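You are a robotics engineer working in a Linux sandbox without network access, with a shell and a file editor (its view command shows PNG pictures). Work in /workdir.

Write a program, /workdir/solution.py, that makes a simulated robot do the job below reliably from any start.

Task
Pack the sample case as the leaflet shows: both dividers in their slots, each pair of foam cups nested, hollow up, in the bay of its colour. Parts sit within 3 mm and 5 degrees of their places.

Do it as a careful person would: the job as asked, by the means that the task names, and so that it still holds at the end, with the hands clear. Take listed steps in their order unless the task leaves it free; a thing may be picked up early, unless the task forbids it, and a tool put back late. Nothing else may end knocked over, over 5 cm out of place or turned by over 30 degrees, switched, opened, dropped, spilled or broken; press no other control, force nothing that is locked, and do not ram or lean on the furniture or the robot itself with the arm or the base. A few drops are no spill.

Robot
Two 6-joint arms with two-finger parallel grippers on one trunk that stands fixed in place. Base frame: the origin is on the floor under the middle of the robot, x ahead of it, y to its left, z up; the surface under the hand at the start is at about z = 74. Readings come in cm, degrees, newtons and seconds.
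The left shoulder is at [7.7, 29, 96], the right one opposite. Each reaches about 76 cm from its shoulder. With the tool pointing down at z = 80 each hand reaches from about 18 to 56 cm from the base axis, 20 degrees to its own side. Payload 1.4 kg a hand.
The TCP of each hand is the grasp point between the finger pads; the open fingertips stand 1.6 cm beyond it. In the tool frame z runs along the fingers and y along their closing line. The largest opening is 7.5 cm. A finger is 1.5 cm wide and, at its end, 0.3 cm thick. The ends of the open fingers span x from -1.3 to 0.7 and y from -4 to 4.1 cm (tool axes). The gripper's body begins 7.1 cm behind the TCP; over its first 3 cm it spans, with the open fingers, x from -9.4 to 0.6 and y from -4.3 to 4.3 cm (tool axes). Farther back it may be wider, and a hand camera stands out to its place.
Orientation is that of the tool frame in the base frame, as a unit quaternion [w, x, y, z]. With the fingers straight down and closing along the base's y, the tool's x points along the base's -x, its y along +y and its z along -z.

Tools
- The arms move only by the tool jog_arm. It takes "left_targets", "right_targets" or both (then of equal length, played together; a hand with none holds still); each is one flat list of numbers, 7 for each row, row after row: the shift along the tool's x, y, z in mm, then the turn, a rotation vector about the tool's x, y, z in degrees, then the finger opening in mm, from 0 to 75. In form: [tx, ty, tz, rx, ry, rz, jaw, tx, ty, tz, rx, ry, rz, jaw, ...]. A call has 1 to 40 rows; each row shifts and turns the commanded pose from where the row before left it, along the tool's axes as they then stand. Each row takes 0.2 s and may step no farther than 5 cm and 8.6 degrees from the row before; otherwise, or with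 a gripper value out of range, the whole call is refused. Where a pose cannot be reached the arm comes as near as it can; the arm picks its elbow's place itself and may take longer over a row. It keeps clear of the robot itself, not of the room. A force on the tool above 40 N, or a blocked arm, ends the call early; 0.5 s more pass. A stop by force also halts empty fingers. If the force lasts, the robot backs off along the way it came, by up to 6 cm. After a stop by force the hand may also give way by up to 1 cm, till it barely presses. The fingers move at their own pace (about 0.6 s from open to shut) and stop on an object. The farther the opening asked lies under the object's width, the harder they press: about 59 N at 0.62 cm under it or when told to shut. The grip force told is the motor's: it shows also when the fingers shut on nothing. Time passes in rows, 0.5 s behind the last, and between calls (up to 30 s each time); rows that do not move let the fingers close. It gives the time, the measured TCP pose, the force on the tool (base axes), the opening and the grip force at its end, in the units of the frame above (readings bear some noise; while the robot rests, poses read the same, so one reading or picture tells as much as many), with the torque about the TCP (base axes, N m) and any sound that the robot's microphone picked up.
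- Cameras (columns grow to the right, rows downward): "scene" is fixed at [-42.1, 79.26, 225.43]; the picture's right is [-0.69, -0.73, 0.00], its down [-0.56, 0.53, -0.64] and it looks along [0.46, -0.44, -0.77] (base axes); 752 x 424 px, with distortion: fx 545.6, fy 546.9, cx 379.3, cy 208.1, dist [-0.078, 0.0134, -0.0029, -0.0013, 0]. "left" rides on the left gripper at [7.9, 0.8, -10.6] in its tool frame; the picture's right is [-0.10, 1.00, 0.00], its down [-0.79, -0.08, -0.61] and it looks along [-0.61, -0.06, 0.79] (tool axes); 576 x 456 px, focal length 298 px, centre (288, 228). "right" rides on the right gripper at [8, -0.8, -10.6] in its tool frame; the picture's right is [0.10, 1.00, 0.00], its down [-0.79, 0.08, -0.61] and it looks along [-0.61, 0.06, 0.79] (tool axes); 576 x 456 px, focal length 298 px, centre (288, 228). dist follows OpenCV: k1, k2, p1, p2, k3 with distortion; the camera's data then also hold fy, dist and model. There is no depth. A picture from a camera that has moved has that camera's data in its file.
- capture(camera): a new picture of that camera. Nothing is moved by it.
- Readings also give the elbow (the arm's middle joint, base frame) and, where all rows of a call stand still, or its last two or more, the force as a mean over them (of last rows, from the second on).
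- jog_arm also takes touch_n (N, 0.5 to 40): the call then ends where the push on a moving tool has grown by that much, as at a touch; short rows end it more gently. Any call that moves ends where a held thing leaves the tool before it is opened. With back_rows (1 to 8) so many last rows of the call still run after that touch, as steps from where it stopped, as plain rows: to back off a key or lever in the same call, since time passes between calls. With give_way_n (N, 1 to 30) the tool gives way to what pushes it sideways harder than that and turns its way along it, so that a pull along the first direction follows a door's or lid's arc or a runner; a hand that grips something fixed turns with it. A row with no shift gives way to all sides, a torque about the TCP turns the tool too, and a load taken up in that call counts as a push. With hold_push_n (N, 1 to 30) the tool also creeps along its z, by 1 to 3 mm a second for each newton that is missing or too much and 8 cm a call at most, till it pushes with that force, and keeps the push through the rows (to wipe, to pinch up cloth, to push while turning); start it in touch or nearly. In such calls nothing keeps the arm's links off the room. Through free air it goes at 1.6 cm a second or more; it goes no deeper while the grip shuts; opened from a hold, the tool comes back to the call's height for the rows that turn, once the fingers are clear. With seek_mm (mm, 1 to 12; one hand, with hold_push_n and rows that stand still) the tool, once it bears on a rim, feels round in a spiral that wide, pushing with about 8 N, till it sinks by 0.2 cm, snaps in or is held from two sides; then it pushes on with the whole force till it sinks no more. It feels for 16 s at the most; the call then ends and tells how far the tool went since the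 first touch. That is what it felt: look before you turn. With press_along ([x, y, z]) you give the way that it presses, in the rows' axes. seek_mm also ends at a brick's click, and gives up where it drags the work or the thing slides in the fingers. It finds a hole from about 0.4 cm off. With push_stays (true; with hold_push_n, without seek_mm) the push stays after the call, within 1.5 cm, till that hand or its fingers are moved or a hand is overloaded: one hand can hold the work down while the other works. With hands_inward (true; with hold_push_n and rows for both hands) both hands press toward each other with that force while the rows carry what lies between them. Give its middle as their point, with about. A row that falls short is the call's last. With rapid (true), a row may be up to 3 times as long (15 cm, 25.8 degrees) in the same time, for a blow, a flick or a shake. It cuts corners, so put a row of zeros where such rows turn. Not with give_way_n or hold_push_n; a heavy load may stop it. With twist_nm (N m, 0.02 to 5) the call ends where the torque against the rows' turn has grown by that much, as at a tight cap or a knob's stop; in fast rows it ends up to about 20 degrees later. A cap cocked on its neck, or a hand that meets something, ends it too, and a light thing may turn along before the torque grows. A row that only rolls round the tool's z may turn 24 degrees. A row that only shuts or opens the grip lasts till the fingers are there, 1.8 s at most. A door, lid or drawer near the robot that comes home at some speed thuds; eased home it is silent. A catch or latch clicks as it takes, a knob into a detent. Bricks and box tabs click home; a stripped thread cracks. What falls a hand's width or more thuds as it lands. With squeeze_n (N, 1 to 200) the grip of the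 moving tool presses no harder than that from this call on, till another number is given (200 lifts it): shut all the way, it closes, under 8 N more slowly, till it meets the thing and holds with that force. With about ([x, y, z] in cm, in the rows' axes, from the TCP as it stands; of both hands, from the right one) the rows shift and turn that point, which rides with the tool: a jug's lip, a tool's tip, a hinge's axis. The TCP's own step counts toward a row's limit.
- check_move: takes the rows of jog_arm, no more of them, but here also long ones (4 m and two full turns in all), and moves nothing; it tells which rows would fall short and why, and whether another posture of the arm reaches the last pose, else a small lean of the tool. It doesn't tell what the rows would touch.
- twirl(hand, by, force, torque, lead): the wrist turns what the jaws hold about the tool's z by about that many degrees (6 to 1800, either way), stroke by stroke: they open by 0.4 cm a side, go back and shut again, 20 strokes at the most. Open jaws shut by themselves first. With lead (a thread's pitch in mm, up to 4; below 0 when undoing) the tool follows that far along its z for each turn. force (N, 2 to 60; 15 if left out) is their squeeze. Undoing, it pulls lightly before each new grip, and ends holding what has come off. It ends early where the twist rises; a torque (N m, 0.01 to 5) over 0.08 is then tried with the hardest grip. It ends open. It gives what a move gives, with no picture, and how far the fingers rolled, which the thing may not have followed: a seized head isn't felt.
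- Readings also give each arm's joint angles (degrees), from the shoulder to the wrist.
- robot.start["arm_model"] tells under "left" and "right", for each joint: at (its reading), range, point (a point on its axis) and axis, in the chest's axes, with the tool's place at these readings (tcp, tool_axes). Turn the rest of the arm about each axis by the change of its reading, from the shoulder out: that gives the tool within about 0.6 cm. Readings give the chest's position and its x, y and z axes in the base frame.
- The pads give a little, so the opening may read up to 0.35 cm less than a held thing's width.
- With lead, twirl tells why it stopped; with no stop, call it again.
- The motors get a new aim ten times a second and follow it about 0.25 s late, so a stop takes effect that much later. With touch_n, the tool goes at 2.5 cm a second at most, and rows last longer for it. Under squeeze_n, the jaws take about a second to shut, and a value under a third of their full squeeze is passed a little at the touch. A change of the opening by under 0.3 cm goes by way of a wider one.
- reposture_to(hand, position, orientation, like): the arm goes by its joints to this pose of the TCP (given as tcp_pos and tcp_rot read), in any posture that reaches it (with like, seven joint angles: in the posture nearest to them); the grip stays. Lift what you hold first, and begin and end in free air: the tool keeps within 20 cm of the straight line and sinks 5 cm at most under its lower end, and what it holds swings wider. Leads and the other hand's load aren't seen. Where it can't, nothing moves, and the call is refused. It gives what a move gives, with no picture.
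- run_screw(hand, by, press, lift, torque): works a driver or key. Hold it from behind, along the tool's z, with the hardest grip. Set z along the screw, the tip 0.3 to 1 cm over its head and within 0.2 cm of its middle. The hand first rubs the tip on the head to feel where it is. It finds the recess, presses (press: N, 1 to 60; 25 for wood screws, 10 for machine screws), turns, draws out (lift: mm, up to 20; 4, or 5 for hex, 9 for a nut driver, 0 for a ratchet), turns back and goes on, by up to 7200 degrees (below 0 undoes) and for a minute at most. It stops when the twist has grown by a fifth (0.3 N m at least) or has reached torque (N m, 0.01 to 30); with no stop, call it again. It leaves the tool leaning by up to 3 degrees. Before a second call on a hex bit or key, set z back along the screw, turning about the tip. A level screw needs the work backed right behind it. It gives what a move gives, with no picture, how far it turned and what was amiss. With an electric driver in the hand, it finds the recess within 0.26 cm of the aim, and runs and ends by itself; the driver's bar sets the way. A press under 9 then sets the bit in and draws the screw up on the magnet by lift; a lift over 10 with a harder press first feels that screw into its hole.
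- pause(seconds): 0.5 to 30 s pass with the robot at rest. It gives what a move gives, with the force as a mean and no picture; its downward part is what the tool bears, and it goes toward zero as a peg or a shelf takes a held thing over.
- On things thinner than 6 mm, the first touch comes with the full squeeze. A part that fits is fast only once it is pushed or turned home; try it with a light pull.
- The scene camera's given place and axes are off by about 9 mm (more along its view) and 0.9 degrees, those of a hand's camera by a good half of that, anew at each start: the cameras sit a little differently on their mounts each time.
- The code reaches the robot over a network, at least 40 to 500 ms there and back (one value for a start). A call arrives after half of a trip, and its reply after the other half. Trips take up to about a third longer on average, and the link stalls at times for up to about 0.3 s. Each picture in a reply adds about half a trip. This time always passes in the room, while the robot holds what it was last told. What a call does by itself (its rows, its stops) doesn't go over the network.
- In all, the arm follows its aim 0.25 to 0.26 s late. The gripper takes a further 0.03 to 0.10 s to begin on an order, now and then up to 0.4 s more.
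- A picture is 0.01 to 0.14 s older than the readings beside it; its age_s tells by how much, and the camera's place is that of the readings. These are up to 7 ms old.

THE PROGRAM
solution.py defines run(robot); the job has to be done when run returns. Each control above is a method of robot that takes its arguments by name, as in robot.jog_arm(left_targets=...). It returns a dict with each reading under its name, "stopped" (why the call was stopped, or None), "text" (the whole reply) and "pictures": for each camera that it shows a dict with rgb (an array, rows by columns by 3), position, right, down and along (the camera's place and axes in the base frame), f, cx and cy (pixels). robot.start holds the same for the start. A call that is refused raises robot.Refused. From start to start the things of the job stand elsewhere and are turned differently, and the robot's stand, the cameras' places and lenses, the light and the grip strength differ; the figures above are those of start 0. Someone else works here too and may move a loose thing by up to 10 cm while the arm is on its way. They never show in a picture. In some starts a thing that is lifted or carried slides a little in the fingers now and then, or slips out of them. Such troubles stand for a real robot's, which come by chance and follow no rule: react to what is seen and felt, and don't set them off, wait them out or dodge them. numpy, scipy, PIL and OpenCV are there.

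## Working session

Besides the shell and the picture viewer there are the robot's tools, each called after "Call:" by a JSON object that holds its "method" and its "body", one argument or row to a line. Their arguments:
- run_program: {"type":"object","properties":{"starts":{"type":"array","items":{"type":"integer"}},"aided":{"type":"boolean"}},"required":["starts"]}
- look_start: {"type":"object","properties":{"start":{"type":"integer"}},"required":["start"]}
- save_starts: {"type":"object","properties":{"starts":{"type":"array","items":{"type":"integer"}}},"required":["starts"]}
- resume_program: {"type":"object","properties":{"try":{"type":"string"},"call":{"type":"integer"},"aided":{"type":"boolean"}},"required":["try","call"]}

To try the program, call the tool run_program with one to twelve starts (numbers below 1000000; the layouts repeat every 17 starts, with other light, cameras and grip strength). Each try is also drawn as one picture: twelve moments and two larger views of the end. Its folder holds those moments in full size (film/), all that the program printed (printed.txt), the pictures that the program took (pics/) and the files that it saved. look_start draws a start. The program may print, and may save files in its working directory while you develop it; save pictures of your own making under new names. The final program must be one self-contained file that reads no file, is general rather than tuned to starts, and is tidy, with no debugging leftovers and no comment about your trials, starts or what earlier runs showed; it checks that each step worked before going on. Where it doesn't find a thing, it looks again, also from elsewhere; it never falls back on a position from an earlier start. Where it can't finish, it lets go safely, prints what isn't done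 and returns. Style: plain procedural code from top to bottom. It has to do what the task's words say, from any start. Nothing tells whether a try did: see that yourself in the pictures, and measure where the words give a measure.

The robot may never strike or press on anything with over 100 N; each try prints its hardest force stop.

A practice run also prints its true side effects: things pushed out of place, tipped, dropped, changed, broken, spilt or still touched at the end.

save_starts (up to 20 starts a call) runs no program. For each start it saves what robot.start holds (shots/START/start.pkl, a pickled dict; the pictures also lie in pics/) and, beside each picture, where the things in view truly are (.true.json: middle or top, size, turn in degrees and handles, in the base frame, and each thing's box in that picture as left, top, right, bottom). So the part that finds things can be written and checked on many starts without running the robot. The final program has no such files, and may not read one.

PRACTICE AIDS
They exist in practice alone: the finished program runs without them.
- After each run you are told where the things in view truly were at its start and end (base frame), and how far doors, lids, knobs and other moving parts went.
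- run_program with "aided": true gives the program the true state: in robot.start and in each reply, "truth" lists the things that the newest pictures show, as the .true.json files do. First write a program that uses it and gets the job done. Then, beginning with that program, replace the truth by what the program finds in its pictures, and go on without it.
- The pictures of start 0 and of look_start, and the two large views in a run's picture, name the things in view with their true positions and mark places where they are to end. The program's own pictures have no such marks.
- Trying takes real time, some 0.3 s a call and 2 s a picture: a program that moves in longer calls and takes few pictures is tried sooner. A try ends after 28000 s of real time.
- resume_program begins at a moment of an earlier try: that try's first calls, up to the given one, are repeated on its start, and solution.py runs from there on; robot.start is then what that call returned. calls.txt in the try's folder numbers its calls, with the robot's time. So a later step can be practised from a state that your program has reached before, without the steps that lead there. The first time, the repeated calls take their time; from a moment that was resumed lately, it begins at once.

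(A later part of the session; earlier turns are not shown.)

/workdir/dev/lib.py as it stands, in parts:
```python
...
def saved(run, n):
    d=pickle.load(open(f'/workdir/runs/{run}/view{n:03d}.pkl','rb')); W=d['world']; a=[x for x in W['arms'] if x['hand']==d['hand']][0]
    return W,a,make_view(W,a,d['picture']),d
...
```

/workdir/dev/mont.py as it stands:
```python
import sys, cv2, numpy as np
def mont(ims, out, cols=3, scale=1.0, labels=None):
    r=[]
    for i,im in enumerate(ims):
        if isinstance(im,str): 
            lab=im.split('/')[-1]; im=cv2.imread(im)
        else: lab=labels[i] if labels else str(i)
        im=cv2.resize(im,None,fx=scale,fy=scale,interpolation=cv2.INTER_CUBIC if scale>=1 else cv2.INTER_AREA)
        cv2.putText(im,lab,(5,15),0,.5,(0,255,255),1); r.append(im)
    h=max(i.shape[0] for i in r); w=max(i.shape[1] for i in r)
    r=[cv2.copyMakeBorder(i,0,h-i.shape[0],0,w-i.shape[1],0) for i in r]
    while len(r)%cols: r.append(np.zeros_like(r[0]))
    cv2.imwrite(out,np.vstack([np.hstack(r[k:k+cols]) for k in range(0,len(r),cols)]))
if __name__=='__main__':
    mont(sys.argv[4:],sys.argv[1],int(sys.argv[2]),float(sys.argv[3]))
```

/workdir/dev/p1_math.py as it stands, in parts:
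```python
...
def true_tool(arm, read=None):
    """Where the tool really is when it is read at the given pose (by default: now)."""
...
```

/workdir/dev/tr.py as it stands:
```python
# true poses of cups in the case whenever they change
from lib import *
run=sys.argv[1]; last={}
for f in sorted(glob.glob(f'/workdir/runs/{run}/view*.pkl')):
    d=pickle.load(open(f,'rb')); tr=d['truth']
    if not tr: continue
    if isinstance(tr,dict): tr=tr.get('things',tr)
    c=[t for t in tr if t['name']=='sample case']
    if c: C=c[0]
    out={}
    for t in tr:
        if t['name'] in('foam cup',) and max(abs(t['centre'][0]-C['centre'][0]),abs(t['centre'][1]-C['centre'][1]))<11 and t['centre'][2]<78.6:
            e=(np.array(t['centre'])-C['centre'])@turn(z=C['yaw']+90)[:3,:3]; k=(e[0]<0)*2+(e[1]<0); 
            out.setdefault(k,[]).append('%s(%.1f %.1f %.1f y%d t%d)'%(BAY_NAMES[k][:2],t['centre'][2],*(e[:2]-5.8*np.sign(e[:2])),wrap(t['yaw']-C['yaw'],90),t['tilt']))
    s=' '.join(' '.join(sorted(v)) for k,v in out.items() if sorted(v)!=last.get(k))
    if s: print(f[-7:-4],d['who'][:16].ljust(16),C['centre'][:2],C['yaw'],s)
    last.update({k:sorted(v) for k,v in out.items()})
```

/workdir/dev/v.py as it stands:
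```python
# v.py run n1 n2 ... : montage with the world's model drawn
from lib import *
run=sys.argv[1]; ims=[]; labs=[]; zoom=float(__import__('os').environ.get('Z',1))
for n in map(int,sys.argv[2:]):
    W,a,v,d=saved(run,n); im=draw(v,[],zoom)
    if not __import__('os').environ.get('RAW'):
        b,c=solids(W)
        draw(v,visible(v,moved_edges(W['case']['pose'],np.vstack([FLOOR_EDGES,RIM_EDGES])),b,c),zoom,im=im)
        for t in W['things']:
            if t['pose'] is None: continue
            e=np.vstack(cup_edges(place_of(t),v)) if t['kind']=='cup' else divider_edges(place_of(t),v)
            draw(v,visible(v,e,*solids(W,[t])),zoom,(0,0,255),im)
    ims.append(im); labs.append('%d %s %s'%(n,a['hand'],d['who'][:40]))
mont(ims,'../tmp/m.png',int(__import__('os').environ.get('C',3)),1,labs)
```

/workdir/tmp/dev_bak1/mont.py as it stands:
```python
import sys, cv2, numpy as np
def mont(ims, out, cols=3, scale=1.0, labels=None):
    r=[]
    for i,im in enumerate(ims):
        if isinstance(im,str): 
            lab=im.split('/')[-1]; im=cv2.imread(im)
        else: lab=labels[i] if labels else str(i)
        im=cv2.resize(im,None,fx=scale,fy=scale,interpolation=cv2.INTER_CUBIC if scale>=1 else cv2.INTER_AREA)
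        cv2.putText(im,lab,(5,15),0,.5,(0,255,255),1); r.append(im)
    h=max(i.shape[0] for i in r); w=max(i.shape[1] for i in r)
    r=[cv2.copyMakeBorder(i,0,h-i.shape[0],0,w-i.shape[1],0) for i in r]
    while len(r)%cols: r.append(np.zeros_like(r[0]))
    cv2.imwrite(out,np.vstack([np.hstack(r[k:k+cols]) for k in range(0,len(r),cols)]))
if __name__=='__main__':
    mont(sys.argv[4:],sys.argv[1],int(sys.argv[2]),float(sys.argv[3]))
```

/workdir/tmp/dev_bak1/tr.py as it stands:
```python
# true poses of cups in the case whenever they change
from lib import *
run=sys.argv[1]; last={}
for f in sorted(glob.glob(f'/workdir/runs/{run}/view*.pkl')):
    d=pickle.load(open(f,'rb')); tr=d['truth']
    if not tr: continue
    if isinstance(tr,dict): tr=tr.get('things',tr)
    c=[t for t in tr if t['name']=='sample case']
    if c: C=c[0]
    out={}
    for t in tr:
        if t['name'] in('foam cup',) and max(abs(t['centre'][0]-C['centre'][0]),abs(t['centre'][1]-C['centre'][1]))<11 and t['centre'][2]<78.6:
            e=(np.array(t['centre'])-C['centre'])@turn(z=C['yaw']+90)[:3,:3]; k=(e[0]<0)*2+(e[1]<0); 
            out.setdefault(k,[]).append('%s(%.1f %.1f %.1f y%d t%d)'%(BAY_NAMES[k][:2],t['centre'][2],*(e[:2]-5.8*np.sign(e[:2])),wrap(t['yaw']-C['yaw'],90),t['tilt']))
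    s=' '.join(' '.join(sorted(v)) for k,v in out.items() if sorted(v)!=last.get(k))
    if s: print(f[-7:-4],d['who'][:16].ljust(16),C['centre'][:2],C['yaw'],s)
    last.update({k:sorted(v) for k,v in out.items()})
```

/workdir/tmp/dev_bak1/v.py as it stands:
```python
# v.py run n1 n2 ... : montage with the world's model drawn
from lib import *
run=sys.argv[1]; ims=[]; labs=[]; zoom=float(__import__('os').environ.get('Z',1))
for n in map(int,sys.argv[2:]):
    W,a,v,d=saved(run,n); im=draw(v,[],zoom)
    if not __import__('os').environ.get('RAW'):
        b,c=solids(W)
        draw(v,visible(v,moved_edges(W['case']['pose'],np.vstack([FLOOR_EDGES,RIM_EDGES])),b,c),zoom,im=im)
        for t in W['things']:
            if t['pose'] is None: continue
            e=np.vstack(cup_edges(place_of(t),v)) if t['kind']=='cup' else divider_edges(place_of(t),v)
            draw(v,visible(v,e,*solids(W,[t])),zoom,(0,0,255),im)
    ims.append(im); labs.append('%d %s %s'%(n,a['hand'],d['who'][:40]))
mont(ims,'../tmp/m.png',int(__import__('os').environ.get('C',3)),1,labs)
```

```bash
cd /workdir/runs; grep -v "noticed\|calib\|further_s\|first_s" 015_start2/log.txt | cut -c1-200 | grep -v "^\[view" | sed -n 1,260p
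```

```text
move blue divider left 0.2
   resting blue [ 0.15  0.19 -0.01  0.01 -0.07  0.09] 87 0.98 True
   resting blue [ 0.07  0.01  0.01  0.02 -0.1   0.17] 85 0.83 True
   at grip [-0.03 -0.02 -0.04  0.17 -0.16 -0.03]
   held blue [-0.03 -0.06  0.   -0.04 -0.02 -0.36] 50 0.83 True 1 width 0.24
   deliver [ 0. inf]
   case [ 0.01  0.15 -0.02  0.04 -0.16  0.19] 481 0.89
   held blue [ 0.02 -0.01  0.   -0.03 -0.    0.01] 53 0.88 True 1 width 0.24
   case [-0.01 -0.   -0.    0.   -0.01 -0.  ] 486 0.9
   case [-0.17 -0.13 -0.04 -0.26  0.25 -0.14] 426 0.88
   held blue [ 0.01  0.04  0.08 -0.87 -0.23 -0.16] 170 0.94 True 1 width 0.24
   case [ 0.05  0.02  0.05 -0.   -0.1   0.05] 472 0.9
   case [-0.2  -0.15 -0.07 -0.22  0.3  -0.24] 370 0.84
   held blue [ 0.02 -0.02 -0.02  0.26  0.02  0.02] 166 0.92 True 1 width 0.24
   at 4.85 miss 0.2 [-0.13  0.04 -0.12  0.14  0.71 -0.04] tool [-0.06  0.04 -0.09  0.12  0.35  0.02]
   case [-0.01 -0.04 -0.02  0.06  0.03 -0.09] 480 0.91
   case [-0.18 -0.12 -0.04 -0.3   0.3  -0.14] 382 0.84
   held blue [-0.03  0.01 -0.01  0.08  0.14 -0.04] 167 0.93 True 1 width 0.24
   at 4.85 miss 0.03 [ 0.    0.02  0.    0.06  0.11 -0.08] tool [-0.    0.01 -0.03 -0.02  0.07 -0.2 ]
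   case [-0.01  0.01 -0.03 -0.04 -0.    0.03] 463 0.9
   case [-0.17 -0.13 -0.01 -0.24  0.26 -0.21] 379 0.78
   held blue [ 0.01 -0.05  0.    0.21 -0.16  0.08] 154 0.92 True 1 width 0.24
   at 3.8 miss 0.06 [-0.01  0.04 -0.02 -0.14  0.08  0.14] tool [ 0.02  0.04 -0.05 -0.02 -0.13  0.25]
   case [-0.04 -0.05  0.01  0.04 -0.   -0.1 ] 427 0.89
   case [-0.12 -0.08 -0.03 -0.22  0.28  0.01] 328 0.76
   held blue [-0.04  0.01 -0.01  0.6   0.04  0.05] 126 0.91 True 1 width 0.24
   at 1.8 miss 0.12 [-0.02  0.06  0.02  0.19  0.84  0.19] tool [-0.05  0.04  0.03  0.19  0.23  0.13]
   case [-0.02 -0.05 -0.02  0.03 -0.02 -0.09] 384 0.9
   case [-0.11 -0.04 -0.04 -0.26  0.33  0.09] 325 0.79
   held blue [ 0.01  0.    0.01 -0.16  0.17 -0.09] 104 0.96 True 1 width 0.24
   at 0 miss 0.08 [ 0.07 -0.02 -0.03  0.02 -0.11  0.05] tool [ 0.04 -0.08 -0.04 -0.12  0.03 -0.13]
   case [ 0.01 -0.01  0.08 -0.05  0.    0.01] 449 0.89
   case [ 0.04 -0.01  0.01 -0.08  0.11  0.08] 523 0.97
INSPECT blue divider 0 True [0.04 0.05] [ 0.04 -0.   -0.01  0.03  0.2  -0.04] 69 0.82
move yellow divider left 0.2
   resting yellow [0.17 0.13 0.01 0.   0.05 0.14] 106 0.97 True
   resting yellow [ 0.03  0.1   0.02  0.05 -0.02  0.14] 100 0.96 True
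   at grip [-0.04  0.05 -0.01  0.16  0.19  0.01]
   held yellow [-0.13 -0.05  0.   -0.03  0.01 -0.47] 63 1.0 True 1 width 0.26
   deliver [inf  0.]
   case [ 0.07  0.11 -0.   -0.    0.03  0.22] 455 0.84
   held yellow [-0.04  0.05  0.01 -0.03 -8.   -0.41] 28 0.97 True 3 width 0.26
   case [-0.01 -0.01 -0.01  0.02 -0.   -0.02] 447 0.83
   case [-0.16  0.01 -0.08 -0.14  0.34  0.11] 361 0.78
   held yellow [-0.06  0.02  0.19 -0.92  7.97  0.33] 153 0.84 True 5 width 0.26
   case [-0.12 -0.15 -0.06  0.03  0.07 -0.31] 438 0.83
   case [-0.04  0.15 -0.03 -0.17  0.24  0.41] 387 0.88
   held yellow [-0.02 -0.05 -0.02  0.22  0.    0.09] 155 0.85 True 1 width 0.26
   at 4.85 miss 0.09 [ 0.04 -0.    0.09 -0.25 -0.05  0.27] tool [-0.1  -0.1   0.02 -0.01  0.01  0.05]
   case [ 0.03  0.03 -0.    0.06 -0.   -0.03] 422 0.82
   case [-0.07  0.13 -0.03 -0.23  0.24  0.44] 354 0.85
   held yellow [-0.02  0.02 -0.03  0.26 -0.03 -0.08] 145 0.86 True 1 width 0.26
   at 3.8 miss 0.1 [-0.06  0.01  0.01 -0.34  0.49  0.02] tool [-0.03  0.02  0.   -0.02  0.52 -0.08]
   case [ 0.01 -0.03 -0.03 -0.01 -0.03  0.02] 372 0.79
   case [-0.06  0.17 -0.   -0.22  0.28  0.41] 316 0.83
   held yellow [-0.01 -0.01  0.02  0.31  0.03 -0.  ] 125 0.91 True 1 width 0.26
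   at 1.8 miss 0.07 [-0.03 -0.03 -0.   -0.63  0.09  0.01] tool [-0.03 -0.04 -0.01 -0.34  0.03  0.03]
   case [-0.01  0.01  0.05  0.   -0.12  0.01] 320 0.78
   case [-0.05  0.17 -0.06 -0.2   0.4   0.35] 324 0.84
   held yellow [ 0.03 -0.03 -0.03  0.22 -0.05 -0.01] 105 0.96 True 1 width 0.26
   at 0 miss 0.07 [-0.03 -0.02 -0.02 -0.05 -0.09 -0.22] tool [-0.02  0.02 -0.01  0.17 -0.15 -0.23]
   case [ 0.04  0.04  0.03 -0.03  0.04  0.07] 411 0.82
   case [ 0.06  0.08 -0.01 -0.09  0.25  0.14] 554 0.94
INSPECT yellow divider 0 True [0.11 0.05] [-0.01 -0.04  0.02 -0.01  0.16 -0.47] 89 0.99
move black cup right 2.01
   resting black [ 0.13  0.02 -0.09  0.18  0.07  0.03] 123 0.93 True
   resting black [ 0.01  0.02 -0.04  0.01  0.04 -0.11] 114 0.92 True
   at grip [ 0.02  0.02 -0.01 -0.21  0.07  0.07]
   held black [ 0.05 -0.17 -0.05 -2.04  0.18  2.89] 99 0.91 True 1 width 0.22
   deliver [0.92  inf]
   case [-0.23 -0.   -0.02  0.08  0.22 -0.19] 271 0.77
   held black [-0.06  0.06  0.08 -0.16  0.07 -0.01] 103 0.94 True 1 width 0.22
   case [-0.02  0.02  0.   -0.02  0.01  0.03] 319 0.79
   held black [ 0.04  0.03 -0.04  0.21 -0.16  0.09] 96 0.88 True 1 width 0.22
   at 5.03 miss 0.11 [ 0.04 -0.06  0.11 -0.34  0.31 -0.33] tool [ 0.05 -0.04  0.11 -0.17  0.23 -0.1 ]
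   case [-0.   -0.03  0.02  0.03  0.   -0.08] 197 0.66
   held black [-0.01 -0.02 -0.02  0.11  0.11  0.12] 89 0.9 True 1 width 0.22
   at 0.8 miss 0.18 [-0.11 -0.04 -0.21 -0.1   0.3   0.1 ] tool [-0.07 -0.05 -0.16 -0.13  0.13  0.09]
   case [ 0.02 -0.03 -0.   -0.07  0.01 -0.01] 206 0.67
   held black [-0.01  0.01  0.02 -0.21 -0.07 -0.09] 90 0.89 True 1 width 0.22
   at 0.8 miss 0.06 [ 0.    0.04  0.04  0.19 -0.14  0.16] tool [ 0.   -0.    0.03  0.07  0.09  0.07]
   release [-0.02  0.04 -0.02 -0.05 -0.14  0.  ] lift 0.1 gap 0.21 az [-0.76 -0.65]
   case [-0.08  0.08  0.04  0.16 -0.04  0.21] 209 0.68
INSPECT black cup 0 True [0.1  0.11 0.1 ] [-0.05 -0.08 -0.07 -0.21 -0.43  0.08] 98 0.89
move pink cup right 2.01
   resting pink [ 0.36 -0.13  0.16 -0.32 -0.2   0.22] 106 0.94 True
   resting pink [-0.01  0.13  0.   -0.13 -0.03  0.04] 105 0.92 True
   at grip [-0.04 -0.05  0.    0.11  0.04  0.12]
   held pink [ 0.12 -0.03 -0.07  1.99  0.54 -2.84] 95 0.91 True 1 width 0.2
   deliver [ inf 1.82]
   case [ 0.12  0.03 -0.1  -0.12 -0.11  0.2 ] 296 0.88
   held pink [ 0.08  0.04 -0.06  0.02  0.01 -0.03] 97 0.93 True 1 width 0.2
   case [-0.08  0.06 -0.02  0.03  0.01  0.08] 263 0.84
   held pink [-0.01  0.02  0.02  0.12 -0.09 -0.04] 97 0.93 True 1 width 0.2
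   at 5.02 miss 0.22 [-0.03 -0.2  -0.15 -0.3   0.   -0.08] tool [-0.09 -0.12 -0.13 -0.41  0.04 -0.06]
   case [ 0.13 -0.09  0.03  0.1  -0.26 -0.15] 219 0.73
   held pink [ 0.02 -0.    0.   -0.12 -0.06  0.07] 92 0.93 True 1 width 0.2
   at 0.8 miss 0.22 [-0.12  0.12 -0.13 -0.21  0.35  0.29] tool [-0.01  0.02 -0.07 -0.06 -0.04  0.15]
   case [ 0.04 -0.04 -0.02 -0.05 -0.01 -0.08] 214 0.71
   held pink [-0.01 -0.05  0.03 -0.03  0.1  -0.15] 91 0.92 True 1 width 0.2
   at 0.8 miss 0.05 [-0.02 -0.    0.01 -0.19 -0.21  0.19] tool [-0.03 -0.1  -0.   -0.13 -0.1   0.03]
   release [-0.03  0.01 -0.05 -0.02 -0.12  0.08] lift 0.1 gap -0.05 az [-0.68 -0.73]
   case [ 0.06 -0.01  0.04  0.03  0.14 -0.07] 257 0.76
INSPECT pink cup 0 True [0.05 0.05 0.05] [-0.05 -0.02 -0.02 -0.23  0.19  0.29] 95 0.93
move beige cup left 2.01
   resting beige [-0.29  0.05  0.01  0.54 -0.04 -0.01] 120 0.94 True
   resting beige [-0.01  0.04  0.01 -0.06  0.13  0.07] 113 0.93 True
   at grip [-0.08 -0.01 -0.02  0.16  0.28 -0.38]
   held beige [ 0.02 -0.09 -0.07 -2.03 -0.17  2.56] 109 0.94 True 1 width 0.2
   deliver [1.33  inf]
   case [-0.07 -0.09 -0.01 -0.07 -0.1  -0.2 ] 266 0.81
   held beige [ 0.04  0.03  0.02 -0.25 -0.14 -0.  ] 110 0.96 True 1 width 0.2
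   case [-0.02  0.03 -0.05  0.01  0.04  0.01] 274 0.83
   held beige [ 0.   -0.03  0.04 -0.19  0.08  0.02] 112 0.97 True 1 width 0.2
   at 5.02 miss 0.17 [ 0.04 -0.14  0.14 -0.06 -0.25  0.15] tool [ 0.01 -0.1   0.14 -0.23 -0.12  0.1 ]
   case [ 0.05  0.08 -0.    0.21 -0.01  0.17] 184 0.64
   held beige [-0.06  0.02 -0.02 -0.06  0.15 -0.07] 104 0.96 True 1 width 0.2
   at 0.8 miss 0.14 [-0.07 -0.11 -0.04 -0.26  0.1   0.03] tool [-0.06 -0.01 -0.05 -0.15  0.07  0.06]
   release [ 0.03 -0.02  0.02 -0.18 -0.01 -0.07] lift 0.1 gap 0.17 az [-0.75 -0.66]
   case [-0.09 -0.12  0.06 -0.08 -0.08 -0.08] 208 0.66
INSPECT beige cup 0 True [0.16 0.16 0.16] [-0.09 -0.12 -0.09 -0.11 -0.41 -0.12] 109 0.96
move white cup left 2.01
   resting white [ 0.01 -0.23 -0.04  0.04 -0.51 -0.4 ] 102 0.89 True
   resting white [ 0.01  0.09  0.04  0.23 -0.17  0.09] 96 0.9 True
   at grip [-0.07 -0.09 -0.08 -0.1   0.06  0.12]
   held white [-0.1  -0.04 -0.02  2.33  0.53 -3.3 ] 92 0.96 True 1 width 0.21
   deliver [ inf 1.42]
   case [ 0.06 -0.02  0.02  0.03  0.34 -0.25] 203 0.86
   held white [ 0.09  0.04 -0.03  0.07 -0.15 -0.04] 92 0.96 True 1 width 0.21
   case [ 0.02 -0.07  0.02 -0.08 -0.03 -0.09] 154 0.85
   held white [ 0.01 -0.02 -0.04  0.09 -0.05 -0.03] 94 0.99 True 1 width 0.21
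   at 5.06 miss 0.16 [ 0.08  0.01  0.13 -0.18  0.27  0.36] tool [ 0.09 -0.02  0.08 -0.17  0.19  0.25]
   case [ 0.05  0.09  0.05  0.07 -0.05  0.2 ] 143 0.86
   held white [0.02 0.02 0.01 0.24 0.11 0.05] 78 0.91 True 1 width 0.21
   at 0.8 miss 0.11 [-0.08  0.01 -0.12 -0.21  0.25 -0.16] tool [ 0.01  0.08 -0.08 -0.02  0.02  0.18]
   release [ 0.07 -0.   -0.03  0.1   0.06  0.02] lift 0.1 gap 0.09 az [0.66 0.75]
   case [-0.01  0.07 -0.01  0.02  0.02  0.04] 165 0.83
INSPECT white cup 0 True [0.17 0.15 0.17] [-0.01 -0.17 -0.03 -0.65 -0.1   0.58] 94 0.95
move black cup left 0.25
   resting black [-0.1  -0.23 -0.04  0.02 -0.44 -0.57] 116 0.91 True
   resting black [ 0.05 -0.15 -0.02 -0.11 -0.04 -0.24] 112 0.9 True
   at grip [-0.02 -0.06 -0.04 -0.03  0.08 -0.09]
   held black [-0.02 -0.07 -0.07  1.76  0.03 -3.5 ] 102 0.94 True 3 width 0.25
   deliver [ 0. inf]
   case [ 0.07 -0.04  0.02  0.01 -0.02  0.04] 99 0.69
   held black [ 0.    0.03  0.03  0.3  -0.33 -0.09] 102 0.93 True 1 width 0.25
   case [ 0.02 -0.01 -0.01 -0.04  0.01  0.  ] 92 0.67
   held black [ 0.03 -0.01  0.03 -0.03 -0.11 -0.13] 99 0.9 True 1 width 0.25
   at 4.3 miss 0.06 [-0.02  0.02  0.07  0.23  0.2   0.13] tool [ 0.03  0.01  0.07  0.16  0.22 -0.04]
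   case [ 0.01  0.04  0.01 -0.17  0.03 -0.11] 103 0.66
   held black [-0.02 -0.01  0.    0.29  0.15  0.12] 100 0.91 True 1 width 0.25
   at 0.8 miss 0.04 [ 0.04 -0.    0.02 -0.09 -0.36  0.09] tool [ 0.02  0.04 -0.04 -0.04 -0.18  0.21]
   release [-0.05 -0.   -0.02 -0.21  0.23  0.05] lift 0.24 gap 0.45 az [-0.76  0.65]
   case [ 0.02  0.08 -0.01 -0.07  0.12  0.12] 127 0.63
INSPECT black cup 1 False [0.26 0.2  0.12] [-0.22  0.12 -0.07  1.76  1.25 -0.17] 100 0.89
   case [-0.15 -0.21 -0.08 -0.02 -0.31 -0.1 ] 323 0.82
INSPECT black cup 1 False [0.3  0.28 0.29] [-0.25  0.16 -0.02 -1.28  1.76 -0.24] 112 0.85
move black cup left 0.0
   resting black [ 0.07  0.1  -0.06  2.93 -0.31 -0.21] 120 0.92 True
   resting black [ 0.02 -0.05  0.05 -0.04 -0.18 -0.04] 112 0.9 True
   at grip [ 0.03 -0.03  0.03 -0.11  0.03 -0.01]
   held black [ 0.22 -0.1   0.24 -4.41  0.72  4.89] 104 0.9 True 1 width 0.2
   deliver [ inf 0.   0.   0.    inf  inf  inf  inf  inf  inf 0.   0.   0.17 1.99 0.93  inf]
   held black [-0.04 -0.03 -0.08  0.2   0.33  0.05] 106 0.91 True 1 width 0.2
   held black [-0.02 -0.02  0.11 -0.06 -0.02  0.12] 106 0.91 True 1 width 0.2
   at 5.45 miss 0.06 [-0.01 -0.04  0.   -0.02  0.15 -0.24] tool [-0.03  0.01  0.12 -0.05  0.21 -0.13]
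   held black [ 0.03  0.04 -0.09 -0.09 -0.05 -0.15] 108 0.93 True 1 width 0.2
   at 0.8 miss 0.1 [-0.04 -0.04  0.11 -0.09  0.06 -0.28] tool [-0.03 -0.04  0.01  0.02  0.14 -0.4 ]
   release [-0.03 -0.03 -0.01 -0.1   0.17  0.13] lift 0.1 gap 3.09 az [-1.    0.05]
   case [ 0.03  0.04 -0.03 -0.02  0.01  0.09] 312 0.82
INSPECT black cup 0 False [0.21 0.22 0.21] [ 0.21 -0.   -0.02 -0.92  0.02 -5.88] 115 0.87
move black cup left 3.78
   resting black [ 0.02  0.08  0.01  1.01 -0.31 -0.05] 108 0.89 True
   resting black [ 0.09  0.21 -0.04  0.02 -0.04  0.21] 104 0.87 True
   at grip [ 0.06 -0.    0.04 -0.03 -0.21 -0.3 ]
   held black [-0.04 -0.07 -0.07 -1.73 -0.05  2.71] 111 0.95 True 1 width 0.18
   deliver [1.37  inf]
   case [ 0.17  0.19 -0.    0.29  0.05  0.36] 192 0.87
   held black [-0.02  0.02  0.02  0.02 -0.04  0.03] 107 0.91 True 1 width 0.18
   case [-0.01  0.01 -0.02  0.02 -0.07  0.07] 156 0.86
   held black [-0.03 -0.06  0.02 -0.39 -0.07 -0.14] 105 0.9 True 1 width 0.18
   at 5.06 miss 0.08 [-0.05  0.02 -0.07  0.15 -0.07 -0.1 ] tool [-0.07  0.08 -0.05  0.05  0.24 -0.17]
   case [-0.01  0.09  0.02 -0.    0.09 -0.03] 164 0.7
   held black [ 0.03  0.06 -0.03 -0.13  0.14  0.11] 103 0.88 True 1 width 0.18
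   at 0.8 miss 0.09 [ 0.05 -0.02  0.1   0.26 -0.28  0.14] tool [ 0.04 -0.01  0.03  0.04 -0.2   0.12]
   release [ 0.02  0.05  0.01 -0.18  0.18  0.13] lift 0.1 gap 0.18 az [-0.76 -0.65]
   case [-0.06 -0.25  0.05 -0.02 -0.05 -0.25] 135 0.67
INSPECT black cup 0 True [0.13 0.14 0.13] [ 0.    0.13 -0.05 -0.2  -0.43  0.63] 104 0.9
move black cup left 0.0
   resting black [-0.07  0.   -0.04 -0.24 -0.34  0.29] 117 0.94 True
   resting black [-0.02 -0.15  0.05  0.24 -0.01  0.03] 103 0.89 True
   at grip [ 0.02 -0.05 -0.01  0.   -0.12  0.13]
   held black [ 0.12 -0.03 -0.06 -2.38  1.14  7.33] 104 0.92 True 1 width 0.19
   deliver [ 0. inf]
   case [ 0.04  0.06 -0.06  0.08 -0.21  0.11] 133 0.88
   held black [ 0.05 -0.03  0.11 -0.28 -0.71  0.22] 105 0.93 True 1 width 0.19
   case [ 0.05  0.12 -0.01 -0.03  0.01  0.17] 130 0.9
   held black [ 0.01 -0.02  0.04  0.03  0.01  0.04] 104 0.92 True 1 width 0.19
   at 4.35 miss 0.14 [-0.09 -0.09  0.08 -0.2   0.08 -0.16] tool [-0.04  0.06  0.13 -0.23  0.05  0.04]
   case [-0.05 -0.03  0.01 -0.05  0.2  -0.05] 161 0.76
   held black [ 0.01  0.04 -0.07  0.19  0.08  0.07] 100 0.88 True 1 width 0.19
   at 0.8 miss 0.07 [ 0.01  0.06 -0.02  0.16  0.11  0.16] tool [-0.01 -0.02 -0.06  0.16  0.09  0.14]
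   release [ 0.05 -0.02 -0.01 -0.07 -0.15  0.07] lift 0.12 gap 0.62 az [-0.76 -0.65]
   case [-0.04 -0.15  0.05 -0.01  0.04 -0.2 ] 140 0.73
INSPECT black cup 1 True [0.09 0.03 0.19] [ 0.01 -0.08 -0.04 -2.82  0.11  0.84] 111 0.9
move pink cup left 0.25
   resting pink [-0.16  0.03  0.16  0.55  0.05 -0.4 ] 119 0.93 True
   resting pink [-0.    0.03  0.04 -0.13  0.02  0.18] 115 0.95 True
   at grip [ 0.03  0.07  0.04 -0.17 -0.28 -0.09]
   held pink [ 0.03 -0.06 -0.05 -1.85  0.45  5.03] 115 0.98 True 1 width 0.2
   deliver [inf  0.]
   case [ 0.   -0.04 -0.12 -0.34 -0.05 -0.17] 104 0.79
   held pink [ 0.11 -0.02 -0.01 -0.05 -0.54  0.2 ] 109 0.93 True 1 width 0.2
   case [-0.01 -0.03  0.   -0.02 -0.02 -0.05] 96 0.79
   held pink [-0.03  0.03  0.01 -0.05  0.13 -0.07] 112 0.96 True 1 width 0.2
   at 4.4 miss 0.12 [ 0.02 -0.06  0.12  0.27  0.02  0.02] tool [-0.03 -0.11  0.09  0.17 -0.03 -0.16]
   case [ 0.03  0.02  0.06  0.02 -0.09  0.  ] 155 0.81
   held pink [-0.   -0.02 -0.04 -0.06  0.28 -0.14] 110 0.94 True 1 width 0.2
   at 0.8 miss 0.12 [-0.09 -0.02 -0.03  0.22  0.13  0.34] tool [-0.03 -0.04  0.05  0.1  -0.06  0.08]
   release [ 0.01  0.05  0.02 -0.02  0.03  0.11] lift 0.31 gap 0.64 az [-0.78 -0.62]
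   case [ 0.   -0.03  0.03 -0.04  0.05 -0.  ] 135 0.72
INSPECT pink cup 1 False [0.34 0.25 0.07] [-0.24 -0.24  0.06 -2.43  1.93  0.33] 109 0.9
   case [-0.05  0.03  0.08  0.31  0.05 -0.02] 228 0.88
INSPECT pink cup 1 False [0.25 0.17 0.06] [-0.15 -0.19  0.07 -1.87  1.98  0.16] 114 0.86
move pink cup left 0.2
   resting pink [ 0.07  0.16 -0.05 -1.14 -0.25 -0.11] 103 0.87 True
   resting pink [-0.01 -0.02 -0.05 -0.02  0.14 -0.08] 101 0.87 True
   at grip [ 0.03  0.04 -0.    0.08  0.08 -0.04]
   held pink [-0.05 -0.05 -0.06  1.23 -1.33  1.9 ] 8 0.07 False 8 width 0.22
TROUBLE the pink cup is not in the fingers
   case [ 0.03  0.07 -0.09  0.05  0.16  0.27] 359 0.86
   case [-0.1   0.02  0.01  0.07 -0.14 -0.24] 351 0.9
INSPECT blue divider 0 True [0.05 0.06] [ 0.01  0.   -0.01  0.49  0.2  -0.12] 49 0.96
   case [ 0.02  0.02  0.01 -0.04 -0.03  0.05] 351 0.9
INSPECT yellow divider 0 True [0.05 0.07] [-0.04 -0.04  0.   -0.17 -0.    0.11] 54 0.96
   case [ 0.09  0.03  0.   -0.22 -0.1   0.25] 341 0.82
INSPECT black cup 1 True [0.09 0.05 0.07] [-0.   -0.09 -0.03 -1.52  0.52  0.91] 112 0.85
   case [-0.06 -0.1  -0.    0.27  0.1  -0.31] 232 0.87
INSPECT unseen pink cup 59 0.45 0.23
   case [ 0.08 -0.03 -0.03 -0.22  0.01  0.12] 202 0.77
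INSPECT unseen pink cup 21 0.16 0.09
   case [ 0.03  0.17  0.   -0.15  0.05  0.33] 309 0.82
INSPECT unseen pink cup 44 0.33 0.12
   case [-0.12 -0.    0.1   0.1   0.06 -0.25] 288 0.71
INSPECT beige cup 0 False [0.28 0.26 0.28] [-0.19 -0.2  -0.12 -1.07 -0.2  -0.03] 115 0.86
   case [-0.06 -0.12  0.04  0.47 -0.09 -0.14] 256 0.74
INSPECT white cup 0 False [0.29 0.25 0.29] [-0.03 -0.28 -0.11 -1.24 -0.23  0.5 ] 122 0.93
TROUBLE the right arm did not get where it was sent (it fell short)
   case [ 0.12 -0.01 -0.11 -0.32  0.13  0.25] 335 0.81
   case [-0.12  0.05 -0.01  0.09 -0.11 -0.27] 355 0.91
INSPECT blue divider 0 True [0.19 0.1 ] [ 0.06 -0.12  0.11 -0.63  0.16  0.32] 57 0.97
   case [ 0.15  0.03  0.08 -0.02 -0.07  0.14] 395 0.88
INSPECT yellow divider 0 True [0.06 0.06] [-0.06 -0.03 -0.01 -0.2   0.05 -0.02] 55 0.98
   case [-0.06  0.02 -0.05 -0.21 -0.05  0.1 ] 347 0.81
INSPECT black cup 1 True [0.09 0.05 0.07] [ 0.   -0.08 -0.03 -1.36  0.53  0.96] 115 0.87
move pink cup left 2.01
   resting pink [-0.04 -0.14 -0.1   1.36 -2.32  1.34] 113 0.91 True
   resting pink [ 0.03  0.1  -0.07  0.07 -0.05  0.17] 103 0.87 True
   at grip [ 0.02 -0.01  0.04 -0.25 -0.07 -0.07]
   held pink [-0.1   0.01  0.06  2.99  0.15 -3.45] 104 0.94 True 3 width 0.24
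```

```bash
cd /workdir/runs; for s in 0 5 2; do ls -l --time-style=full-iso 015_start$s/view000.pkl; ls -l --time-style=full-iso 015_start$s/view*.pkl | tail -1; ls 015_start$s; done 2>&1 | grep -v "^view"; cd ../dev; Z=1.5 C=2 python3 v.py 015_start0 20 21 23 24
```

```text
-rw-r--r-- 1 agent agent 792482 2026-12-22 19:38:21.467668333 +0000 015_start0/view000.pkl
-rw-r--r-- 1 agent agent 797252 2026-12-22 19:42:19.475043688 +0000 015_start0/view032.pkl
calls.txt
film
film.png
log.txt
pics
printed.txt
solution.py
-rw-r--r-- 1 agent agent 792482 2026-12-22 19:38:24.588997357 +0000 015_start5/view000.pkl
-rw-r--r-- 1 agent agent 797093 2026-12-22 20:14:48.550998825 +0000 015_start5/view144.pkl
calls.txt
film
film.png
log.txt
pics
printed.txt
solution.py
-rw-r--r-- 1 agent agent 792482 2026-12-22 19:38:24.082293800 +0000 015_start2/view000.pkl
-rw-r--r-- 1 agent agent 797249 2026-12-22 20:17:10.487151920 +0000 015_start2/view265.pkl
calls.txt
film
film.png
log.txt
pics
printed.txt
solution.py
```

View /workdir/tmp/m.png

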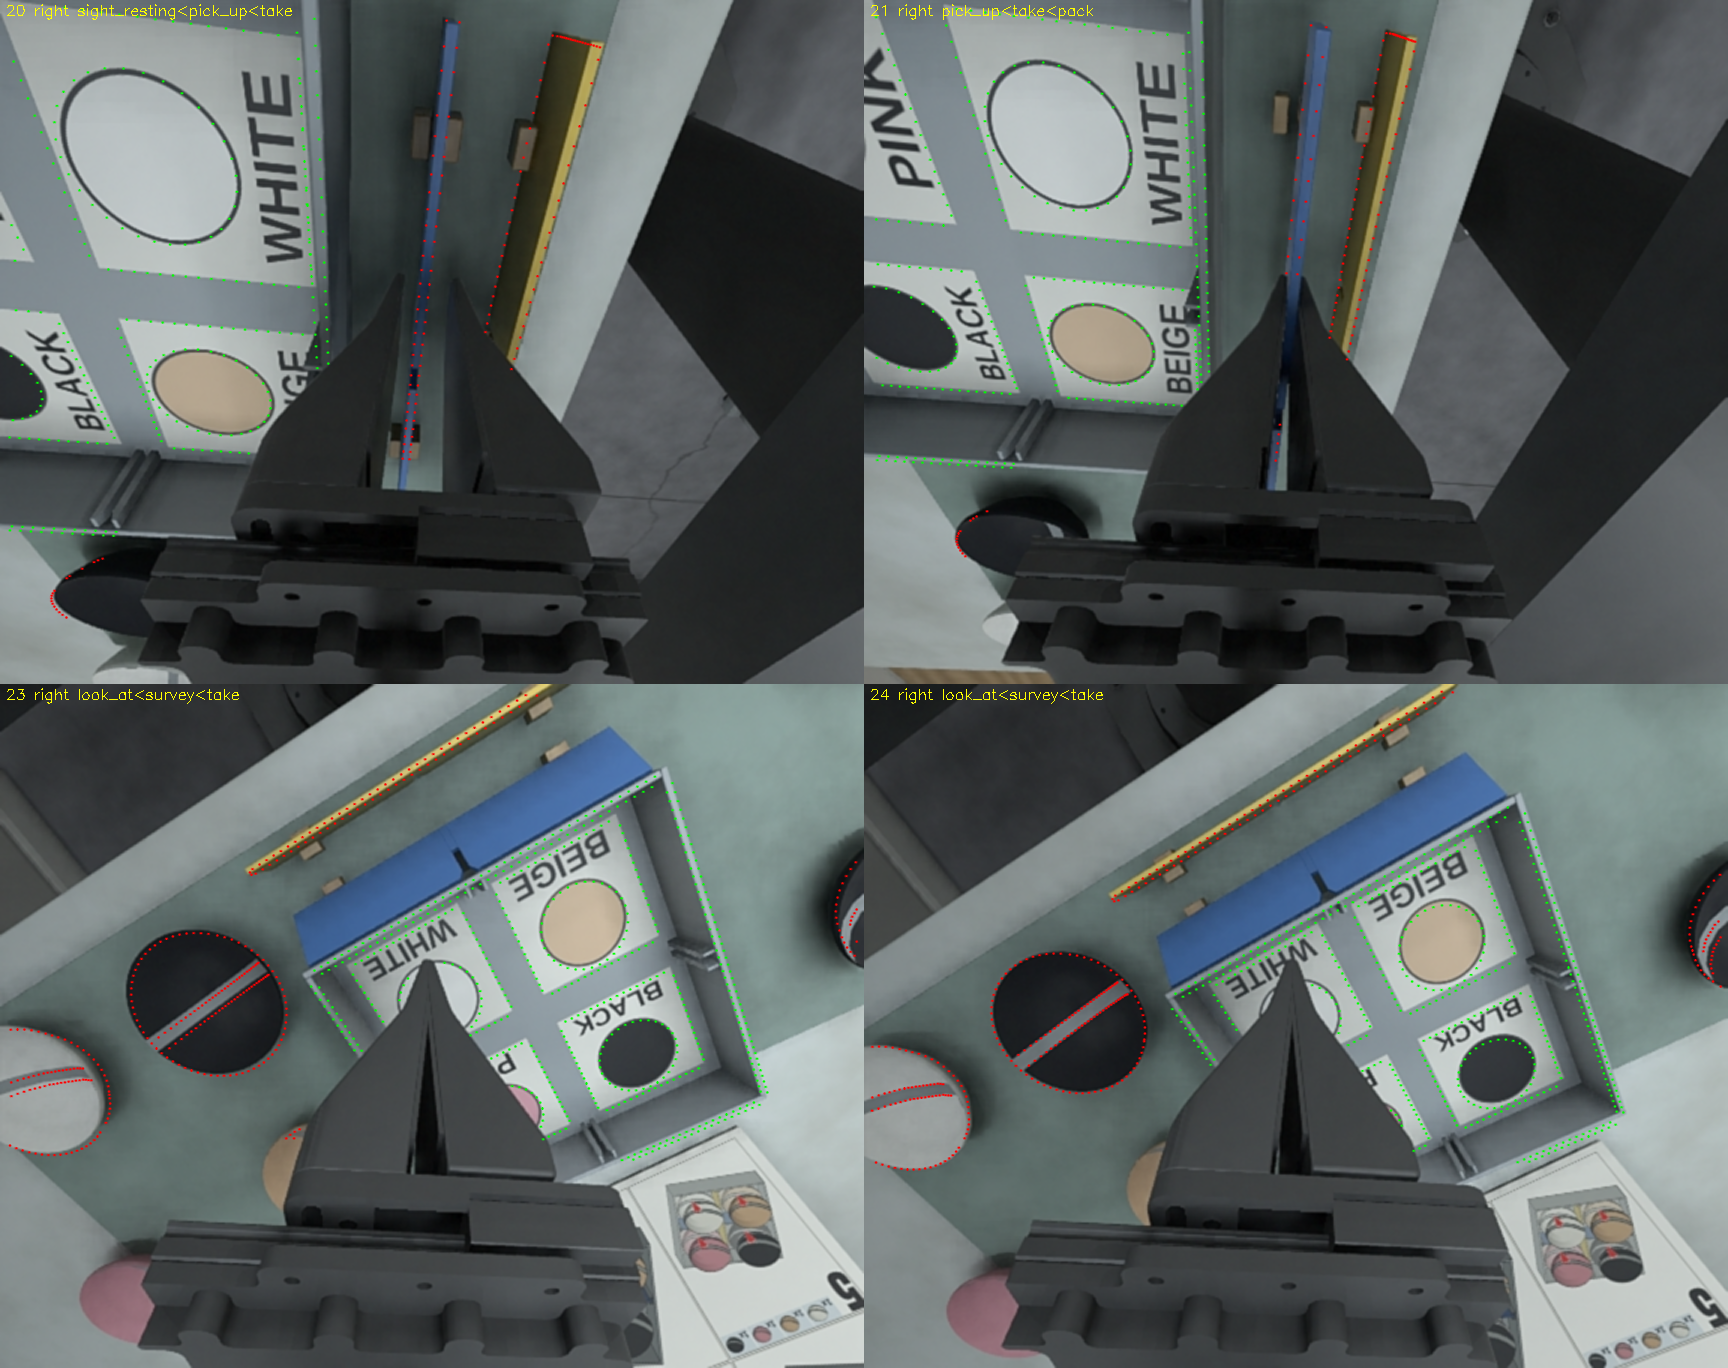

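```bash
cd /workdir/dev; python3 tr.py 015_start2 | cut -c1-220; grep -n -B8 "TROUBLE the pink" ../runs/015_start2/log.txt | cut -c1-150
```

```text
059 sight_work<steer [41.0, 10.5] -90.0 bl(77.8 -0.2 -0.1 y0 t1)
060 sight_work<steer [41.0, 10.5] -90.0 bl(78.0 -0.1 0.0 y0 t1)
061 set_down<deliver [41.0, 10.5] -90.0 bl(77.0 -0.1 -0.1 y0 t0)
067 sight_work<steer [41.0, 10.5] -90.0 pi(77.8 -0.1 0.1 y0 t1)
068 sight_work<steer [41.0, 10.5] -90.0 pi(78.0 -0.1 0.0 y0 t1)
069 set_down<deliver [41.0, 10.5] -90.0 pi(77.0 -0.0 0.0 y0 t0)
075 sight_work<steer [41.0, 10.5] -90.0 be(78.0 -0.2 -0.2 y0 t0)
076 set_down<deliver [41.0, 10.5] -90.0 be(77.0 -0.2 -0.1 y0 t0)
082 sight_work<steer [41.0, 10.5] -90.0 wh(77.8 0.0 0.0 y0 t1)
083 set_down<deliver [41.0, 10.5] -90.0 wh(77.0 0.0 -0.2 y0 t0)
090 set_down<deliver [41.0, 10.5] -90.0 bl(77.0 -0.1 -0.1 y0 t0) bl(77.7 -0.2 0.0 y0 t3)
094 pick_up<take<pac [41.0, 10.5] -90.0 bl(77.0 0.2 0.0 y-6 t0)
104 sight_work<steer [41.0, 10.5] -90.0 bl(78.1 -0.0 -0.1 y1 t1)
105 set_down<deliver [41.0, 10.5] -90.0 bl(77.0 -0.0 0.1 y1 t0)
112 set_down<deliver [41.0, 10.5] -90.0 bl(77.0 0.1 0.2 y1 t0) bl(77.7 -0.0 0.0 y1 t3)
119 set_down<deliver [41.0, 10.5] -90.0 pi(77.0 0.1 0.0 y0 t0) pi(77.7 -0.1 -0.1 y0 t3)
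123 pick_up<take<pac [41.0, 10.5] -90.0 pi(77.2 0.9 -0.1 y23 t9)
124 look_at<find_cas [41.0, 10.5] -90.0 pi(77.2 0.9 -0.2 y21 t8) pi(78.1 0.4 -0.1 y8 t3)
139 look_at<survey<t [41.0, 10.5] -90.0 bl(77.0 0.1 0.2 y1 t0)
140 look_at<survey<t [41.0, 10.5] -90.0 bl(77.0 0.1 0.2 y1 t0) bl(77.7 -0.0 0.0 y1 t3)
158 pick_up<take<pac [41.0, 10.5] -90.0 pi(77.2 0.9 -0.2 y20 t7)
161 sight_work<steer [41.0, 10.5] -90.0 pi(77.2 0.8 -0.2 y19 t11) pi(78.0 -0.0 0.0 y0 t0)
162 set_down<deliver [41.0, 10.5] -90.0 pi(77.3 1.1 -0.6 y18 t15) pi(78.1 0.3 -0.4 y-1 t5) be(77.0 -0.1 -0.1 y0 t0)
168 pick_up<take<pac [41.0, 10.5] -90.0 pi(77.3 1.1 -0.5 y21 t15)
171 sight_work<steer [41.0, 10.5] -90.0 pi(77.3 1.2 -0.5 y21 t16) pi(78.0 -0.0 0.0 y0 t0)
172 set_down<deliver [41.0, 10.5] -90.0 bl(77.0 0.1 0.2 y1 t0) bl(77.7 -0.0 0.0 y1 t2) pi(77.3 1.4 -0.5 y20 t18) pi(78.0 0.3 -0.1 y0 t10)
176 pick_up<take<pac [41.0, 10.5] -90.0 pi(77.4 1.4 -0.4 y19 t18)
179 sight_work<steer [41.0, 10.5] -90.0 pi(77.4 1.4 -0.3 y16 t18) pi(78.0 0.1 0.0 y0 t1)
180 set_down<deliver [41.0, 10.5] -90.0 pi(77.4 1.7 -0.3 y16 t24) pi(77.9 0.3 0.0 y-1 t8)
184 pick_up<take<pac [41.0, 10.5] -90.0 pi(77.4 1.6 -0.2 y18 t23)
187 sight_work<steer [41.0, 10.5] -90.0 pi(77.4 1.6 -0.4 y18 t22) pi(78.0 0.1 -0.1 y0 t1)
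188 sight_work<steer [41.0, 10.5] -90.0 pi(77.4 1.6 -0.4 y18 t22) pi(78.0 0.1 0.0 y0 t1)
189 set_down<deliver [41.0, 10.5] -90.0 bl(77.0 0.1 0.2 y1 t0) bl(77.6 -0.0 0.0 y1 t2) pi(77.5 1.9 -0.3 y15 t25) pi(77.9 0.3 0.0 y-1 t7)
193 pick_up<take<pac [41.0, 10.5] -90.0 bl(77.0 0.1 0.2 y1 t0) bl(77.6 0.1 0.0 y1 t2) pi(77.5 1.9 -0.3 y14 t26)
196 sight_work<steer [41.0, 10.5] -90.0 bl(77.0 0.1 0.2 y1 t0) bl(77.6 0.1 0.1 y1 t2) pi(77.6 1.8 -0.2 y13 t28) pi(77.9 -0.2 0.1 y0 t0)
197 sight_work<steer [41.0, 10.5] -90.0 pi(77.5 1.9 -0.2 y14 t26) pi(78.0 0.1 0.1 y0 t0)
198 set_down<deliver [41.0, 10.5] -90.0 bl(77.0 0.1 0.2 y1 t0) bl(77.6 0.1 0.0 y1 t2) pi(77.7 2.2 -0.3 y13 t33) pi(77.9 0.3 0.0 y2 t7) be(77.0 -0.1 -0.2 y0 t0)
202 pick_up<take<pac [41.0, 10.5] -90.0 pi(77.7 2.2 -0.1 y17 t33)
205 sight_work<steer [41.0, 10.5] -90.0 bl(77.0 0.1 0.2 y1 t0) bl(77.6 0.1 0.1 y1 t2) pi(77.7 2.2 -0.2 y18 t32) pi(78.1 0.1 0.0 y0 t1) be(77.0 -0.1 -0.1 y0 t0)
207 sight_work<set_d [41.0, 10.5] -90.0 pi(77.7 2.2 -0.2 y18 t32)
209 sight_work<steer [41.0, 10.5] -90.0 pi(77.7 2.2 -0.2 y18 t31) pi(78.0 -0.0 0.0 y0 t0)
210 set_down<deliver [41.0, 10.5] -90.0 pi(77.7 2.3 -0.2 y14 t33) pi(77.8 0.1 0.1 y1 t6) be(77.0 -0.1 -0.2 y0 t0)
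218 pick_up<take<pac [41.0, 10.5] -90.0 pi(77.7 2.3 -0.2 y13 t34) wh(77.0 0.1 -0.2 y0 t0)
221 sight_work<steer [41.0, 10.5] -90.0 pi(77.7 2.3 -0.2 y13 t33) pi(78.0 0.1 0.0 y0 t0)
223 sight_work<set_d [41.0, 10.5] -90.0 pi(77.7 2.3 -0.2 y13 t33)
225 sight_work<steer [41.0, 10.5] -90.0 pi(77.4 1.8 -0.1 y12 t24) pi(77.9 0.1 0.0 y0 t0)
227 sight_work<set_d [41.0, 10.5] -90.0 pi(77.4 1.8 -0.1 y12 t24)
229 sight_work<steer [41.0, 10.5] -90.0 pi(77.4 1.9 -0.1 y12 t24) pi(78.0 0.1 0.0 y0 t1)
231 sight_work<set_d [41.0, 10.5] -90.0 pi(77.4 1.9 -0.1 y12 t24)
233 sight_work<steer [41.0, 10.5] -90.0 pi(77.4 1.9 -0.1 y12 t24) pi(78.0 0.2 0.1 y0 t0)
234 set_down<deliver [41.1, 10.5] -90.0 bl(77.0 -0.0 0.1 y1 t0) bl(77.6 -0.0 0.1 y1 t2) pi(77.6 2.0 -0.5 y13 t29) pi(77.9 0.2 -0.3 y4 t4) be(77.0 -0.2 -0.2 y0 t0) wh(77.0 -0.0 -0.2 y0 t0)
244 pick_up<take<pac [41.1, 10.5] -90.0 pi(77.6 2.0 -0.4 y14 t29)
247 sight_work<steer [41.1, 10.5] -90.0 pi(77.6 2.0 -0.3 y13 t29) pi(77.9 -0.1 0.0 y0 t1)
248 set_down<deliver [41.1, 10.5] -90.0 bl(77.0 -0.0 0.1 y1 t0) bl(77.6 -0.0 0.1 y1 t1) pi(77.8 2.3 -0.3 y13 t37) pi(77.9 0.2 0.0 y1 t8)
252 pick_up<take<pac [41.1, 10.5] -90.0 pi(77.8 2.3 -0.3 y15 t36)
255 sight_work<steer [41.1, 10.5] -90.0 pi(77.8 2.3 -0.4 y16 t36) pi(78.1 -0.0 0.0 y0 t1)
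257 sight_work<set_d [41.1, 10.5] -90.0 pi(77.8 2.3 -0.4 y16 t36)
259 sight_work<steer [41.1, 10.5] -90.0 pi(77.8 2.3 -0.4 y16 t35) pi(78.1 -0.0 0.0 y0 t1)
261 sight_work<set_d [41.1, 10.5] -90.0 pi(77.8 2.3 -0.4 y16 t35)
263 sight_work<steer [41.1, 10.5] -90.0 pi(77.8 2.3 -0.4 y15 t35) pi(77.9 -0.2 0.1 y0 t1)
264 sight_work<steer [41.1, 10.5] -90.0 pi(77.8 2.3 -0.4 y15 t35) pi(77.9 -0.0 0.0 y0 t0)
265 look_at<find_cas [41.1, 10.2] -90.0 bl(77.0 -0.0 0.2 y1 t0) bl(77.6 -0.0 0.1 y1 t1) pi(77.7 1.9 -1.1 y8 t31) be(77.0 -0.1 -0.1 y-1 t0) wh(77.0 -0.1 -0.1 y0 t0)
383-move pink cup left 0.2
384-[view 121] left sight_resting<pick_up<take
385-   resting pink [ 0.07  0.16 -0.05 -1.14 -0.25 -0.11] 103 0.87 True
386-[view 122] left sight_resting<pick_up<take
387-   resting pink [-0.01 -0.02 -0.05 -0.02  0.14 -0.08] 101 0.87 True
388-   at grip [ 0.03  0.04 -0.    0.08  0.08 -0.04]
389-[view 123] left pick_up<take<pack
390-   held pink [-0.05 -0.05 -0.06  1.23 -1.33  1.9 ] 8 0.07 False 8 width 0.22
391:TROUBLE the pink cup is not in the fingers
```

```bash
cd /workdir/dev; Z=1.3 C=3 python3 v.py 015_start2 118 119 121 122 123 124; grep -n "view 11[0-9]\]\|view 12[0-4]\]" ../runs/015_start2/log.txt; python3 - <<'E'
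from lib import *
for n in (122,123,124):
    W,a,v,d=saved('015_start2',n)
    print(n,a['width'],[ (t['centre'],t['yaw'],t['tilt']) for t in d['truth'] if t['name']=='foam cup'], true_tool(a)[:3,3])
E
grep -n "capture" ../runs/015_start2/calls.txt | sed -n 122,125p
```

```text
344:[view 110] left sight_work<steer<set_down
348:[view 111] left sight_work<steer<set_down
353:[view 112] left set_down<deliver<pack
357:[view 113] left sight_resting<pick_up<take
359:[view 114] left sight_resting<pick_up<take
362:[view 115] left pick_up<take<pack
365:[view 116] left sight_work<set_down<deliver
368:[view 117] left sight_work<steer<set_down
372:[view 118] left sight_work<steer<set_down
377:[view 119] left set_down<deliver<pack
380:[view 120] left look_at<inspect_closely<set_down
384:[view 121] left sight_resting<pick_up<take
386:[view 122] left sight_resting<pick_up<take
389:[view 123] left pick_up<take<pack
392:[view 124] left look_at<find_case<review
122 0.81 [([46.8, 16.3, 77.7], -89.0, 3), ([46.9, 16.5, 77.0], -89.0, 0), ([46.9, 4.7, 77.0], -90.0, 0), ([46.7, 4.6, 77.7], -90.0, 3), ([50.1, -14.9, 76.6], -172.0, 0), ([35.0, 16.2, 77.0], 90.0, 0), ([35.2, 4.5, 77.0], 90.0, 0), ([28.7, -31.9, 76.6], -169.0, 0)] [40.79  8.98  7.34]
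123 0.22 [([46.8, 16.3, 77.7], -89.0, 3), ([46.9, 16.5, 77.0], -89.0, 0), ([47.7, 4.6, 77.2], -67.0, 9), ([47.2, 4.8, 83.8], -82.0, 12), ([50.1, -14.9, 76.6], -172.0, 0), ([35.0, 16.2, 77.0], 90.0, 0), ([35.2, 4.5, 77.0], 90.0, 0), ([28.7, -31.9, 76.6], -169.0, 0)] [41.53  8.22 10.91]
124 0.08 [([46.8, 16.3, 77.7], -89.0, 3), ([46.9, 16.5, 77.0], -89.0, 0), ([47.7, 4.5, 77.2], -69.0, 8), ([47.2, 4.6, 78.1], -82.0, 3), ([50.1, -14.9, 76.6], -172.0, 0), ([35.0, 16.2, 77.0], 90.0, 0), ([35.2, 4.5, 77.0], 90.0, 0), ([28.7, -31.9, 76.6], -169.0, 0)] [39.27 12.26 24.2 ]
459:459 652.0 s capture
461:461 653.3 s capture
471:471 663.8 s capture
474:474 668.6 s capture
```

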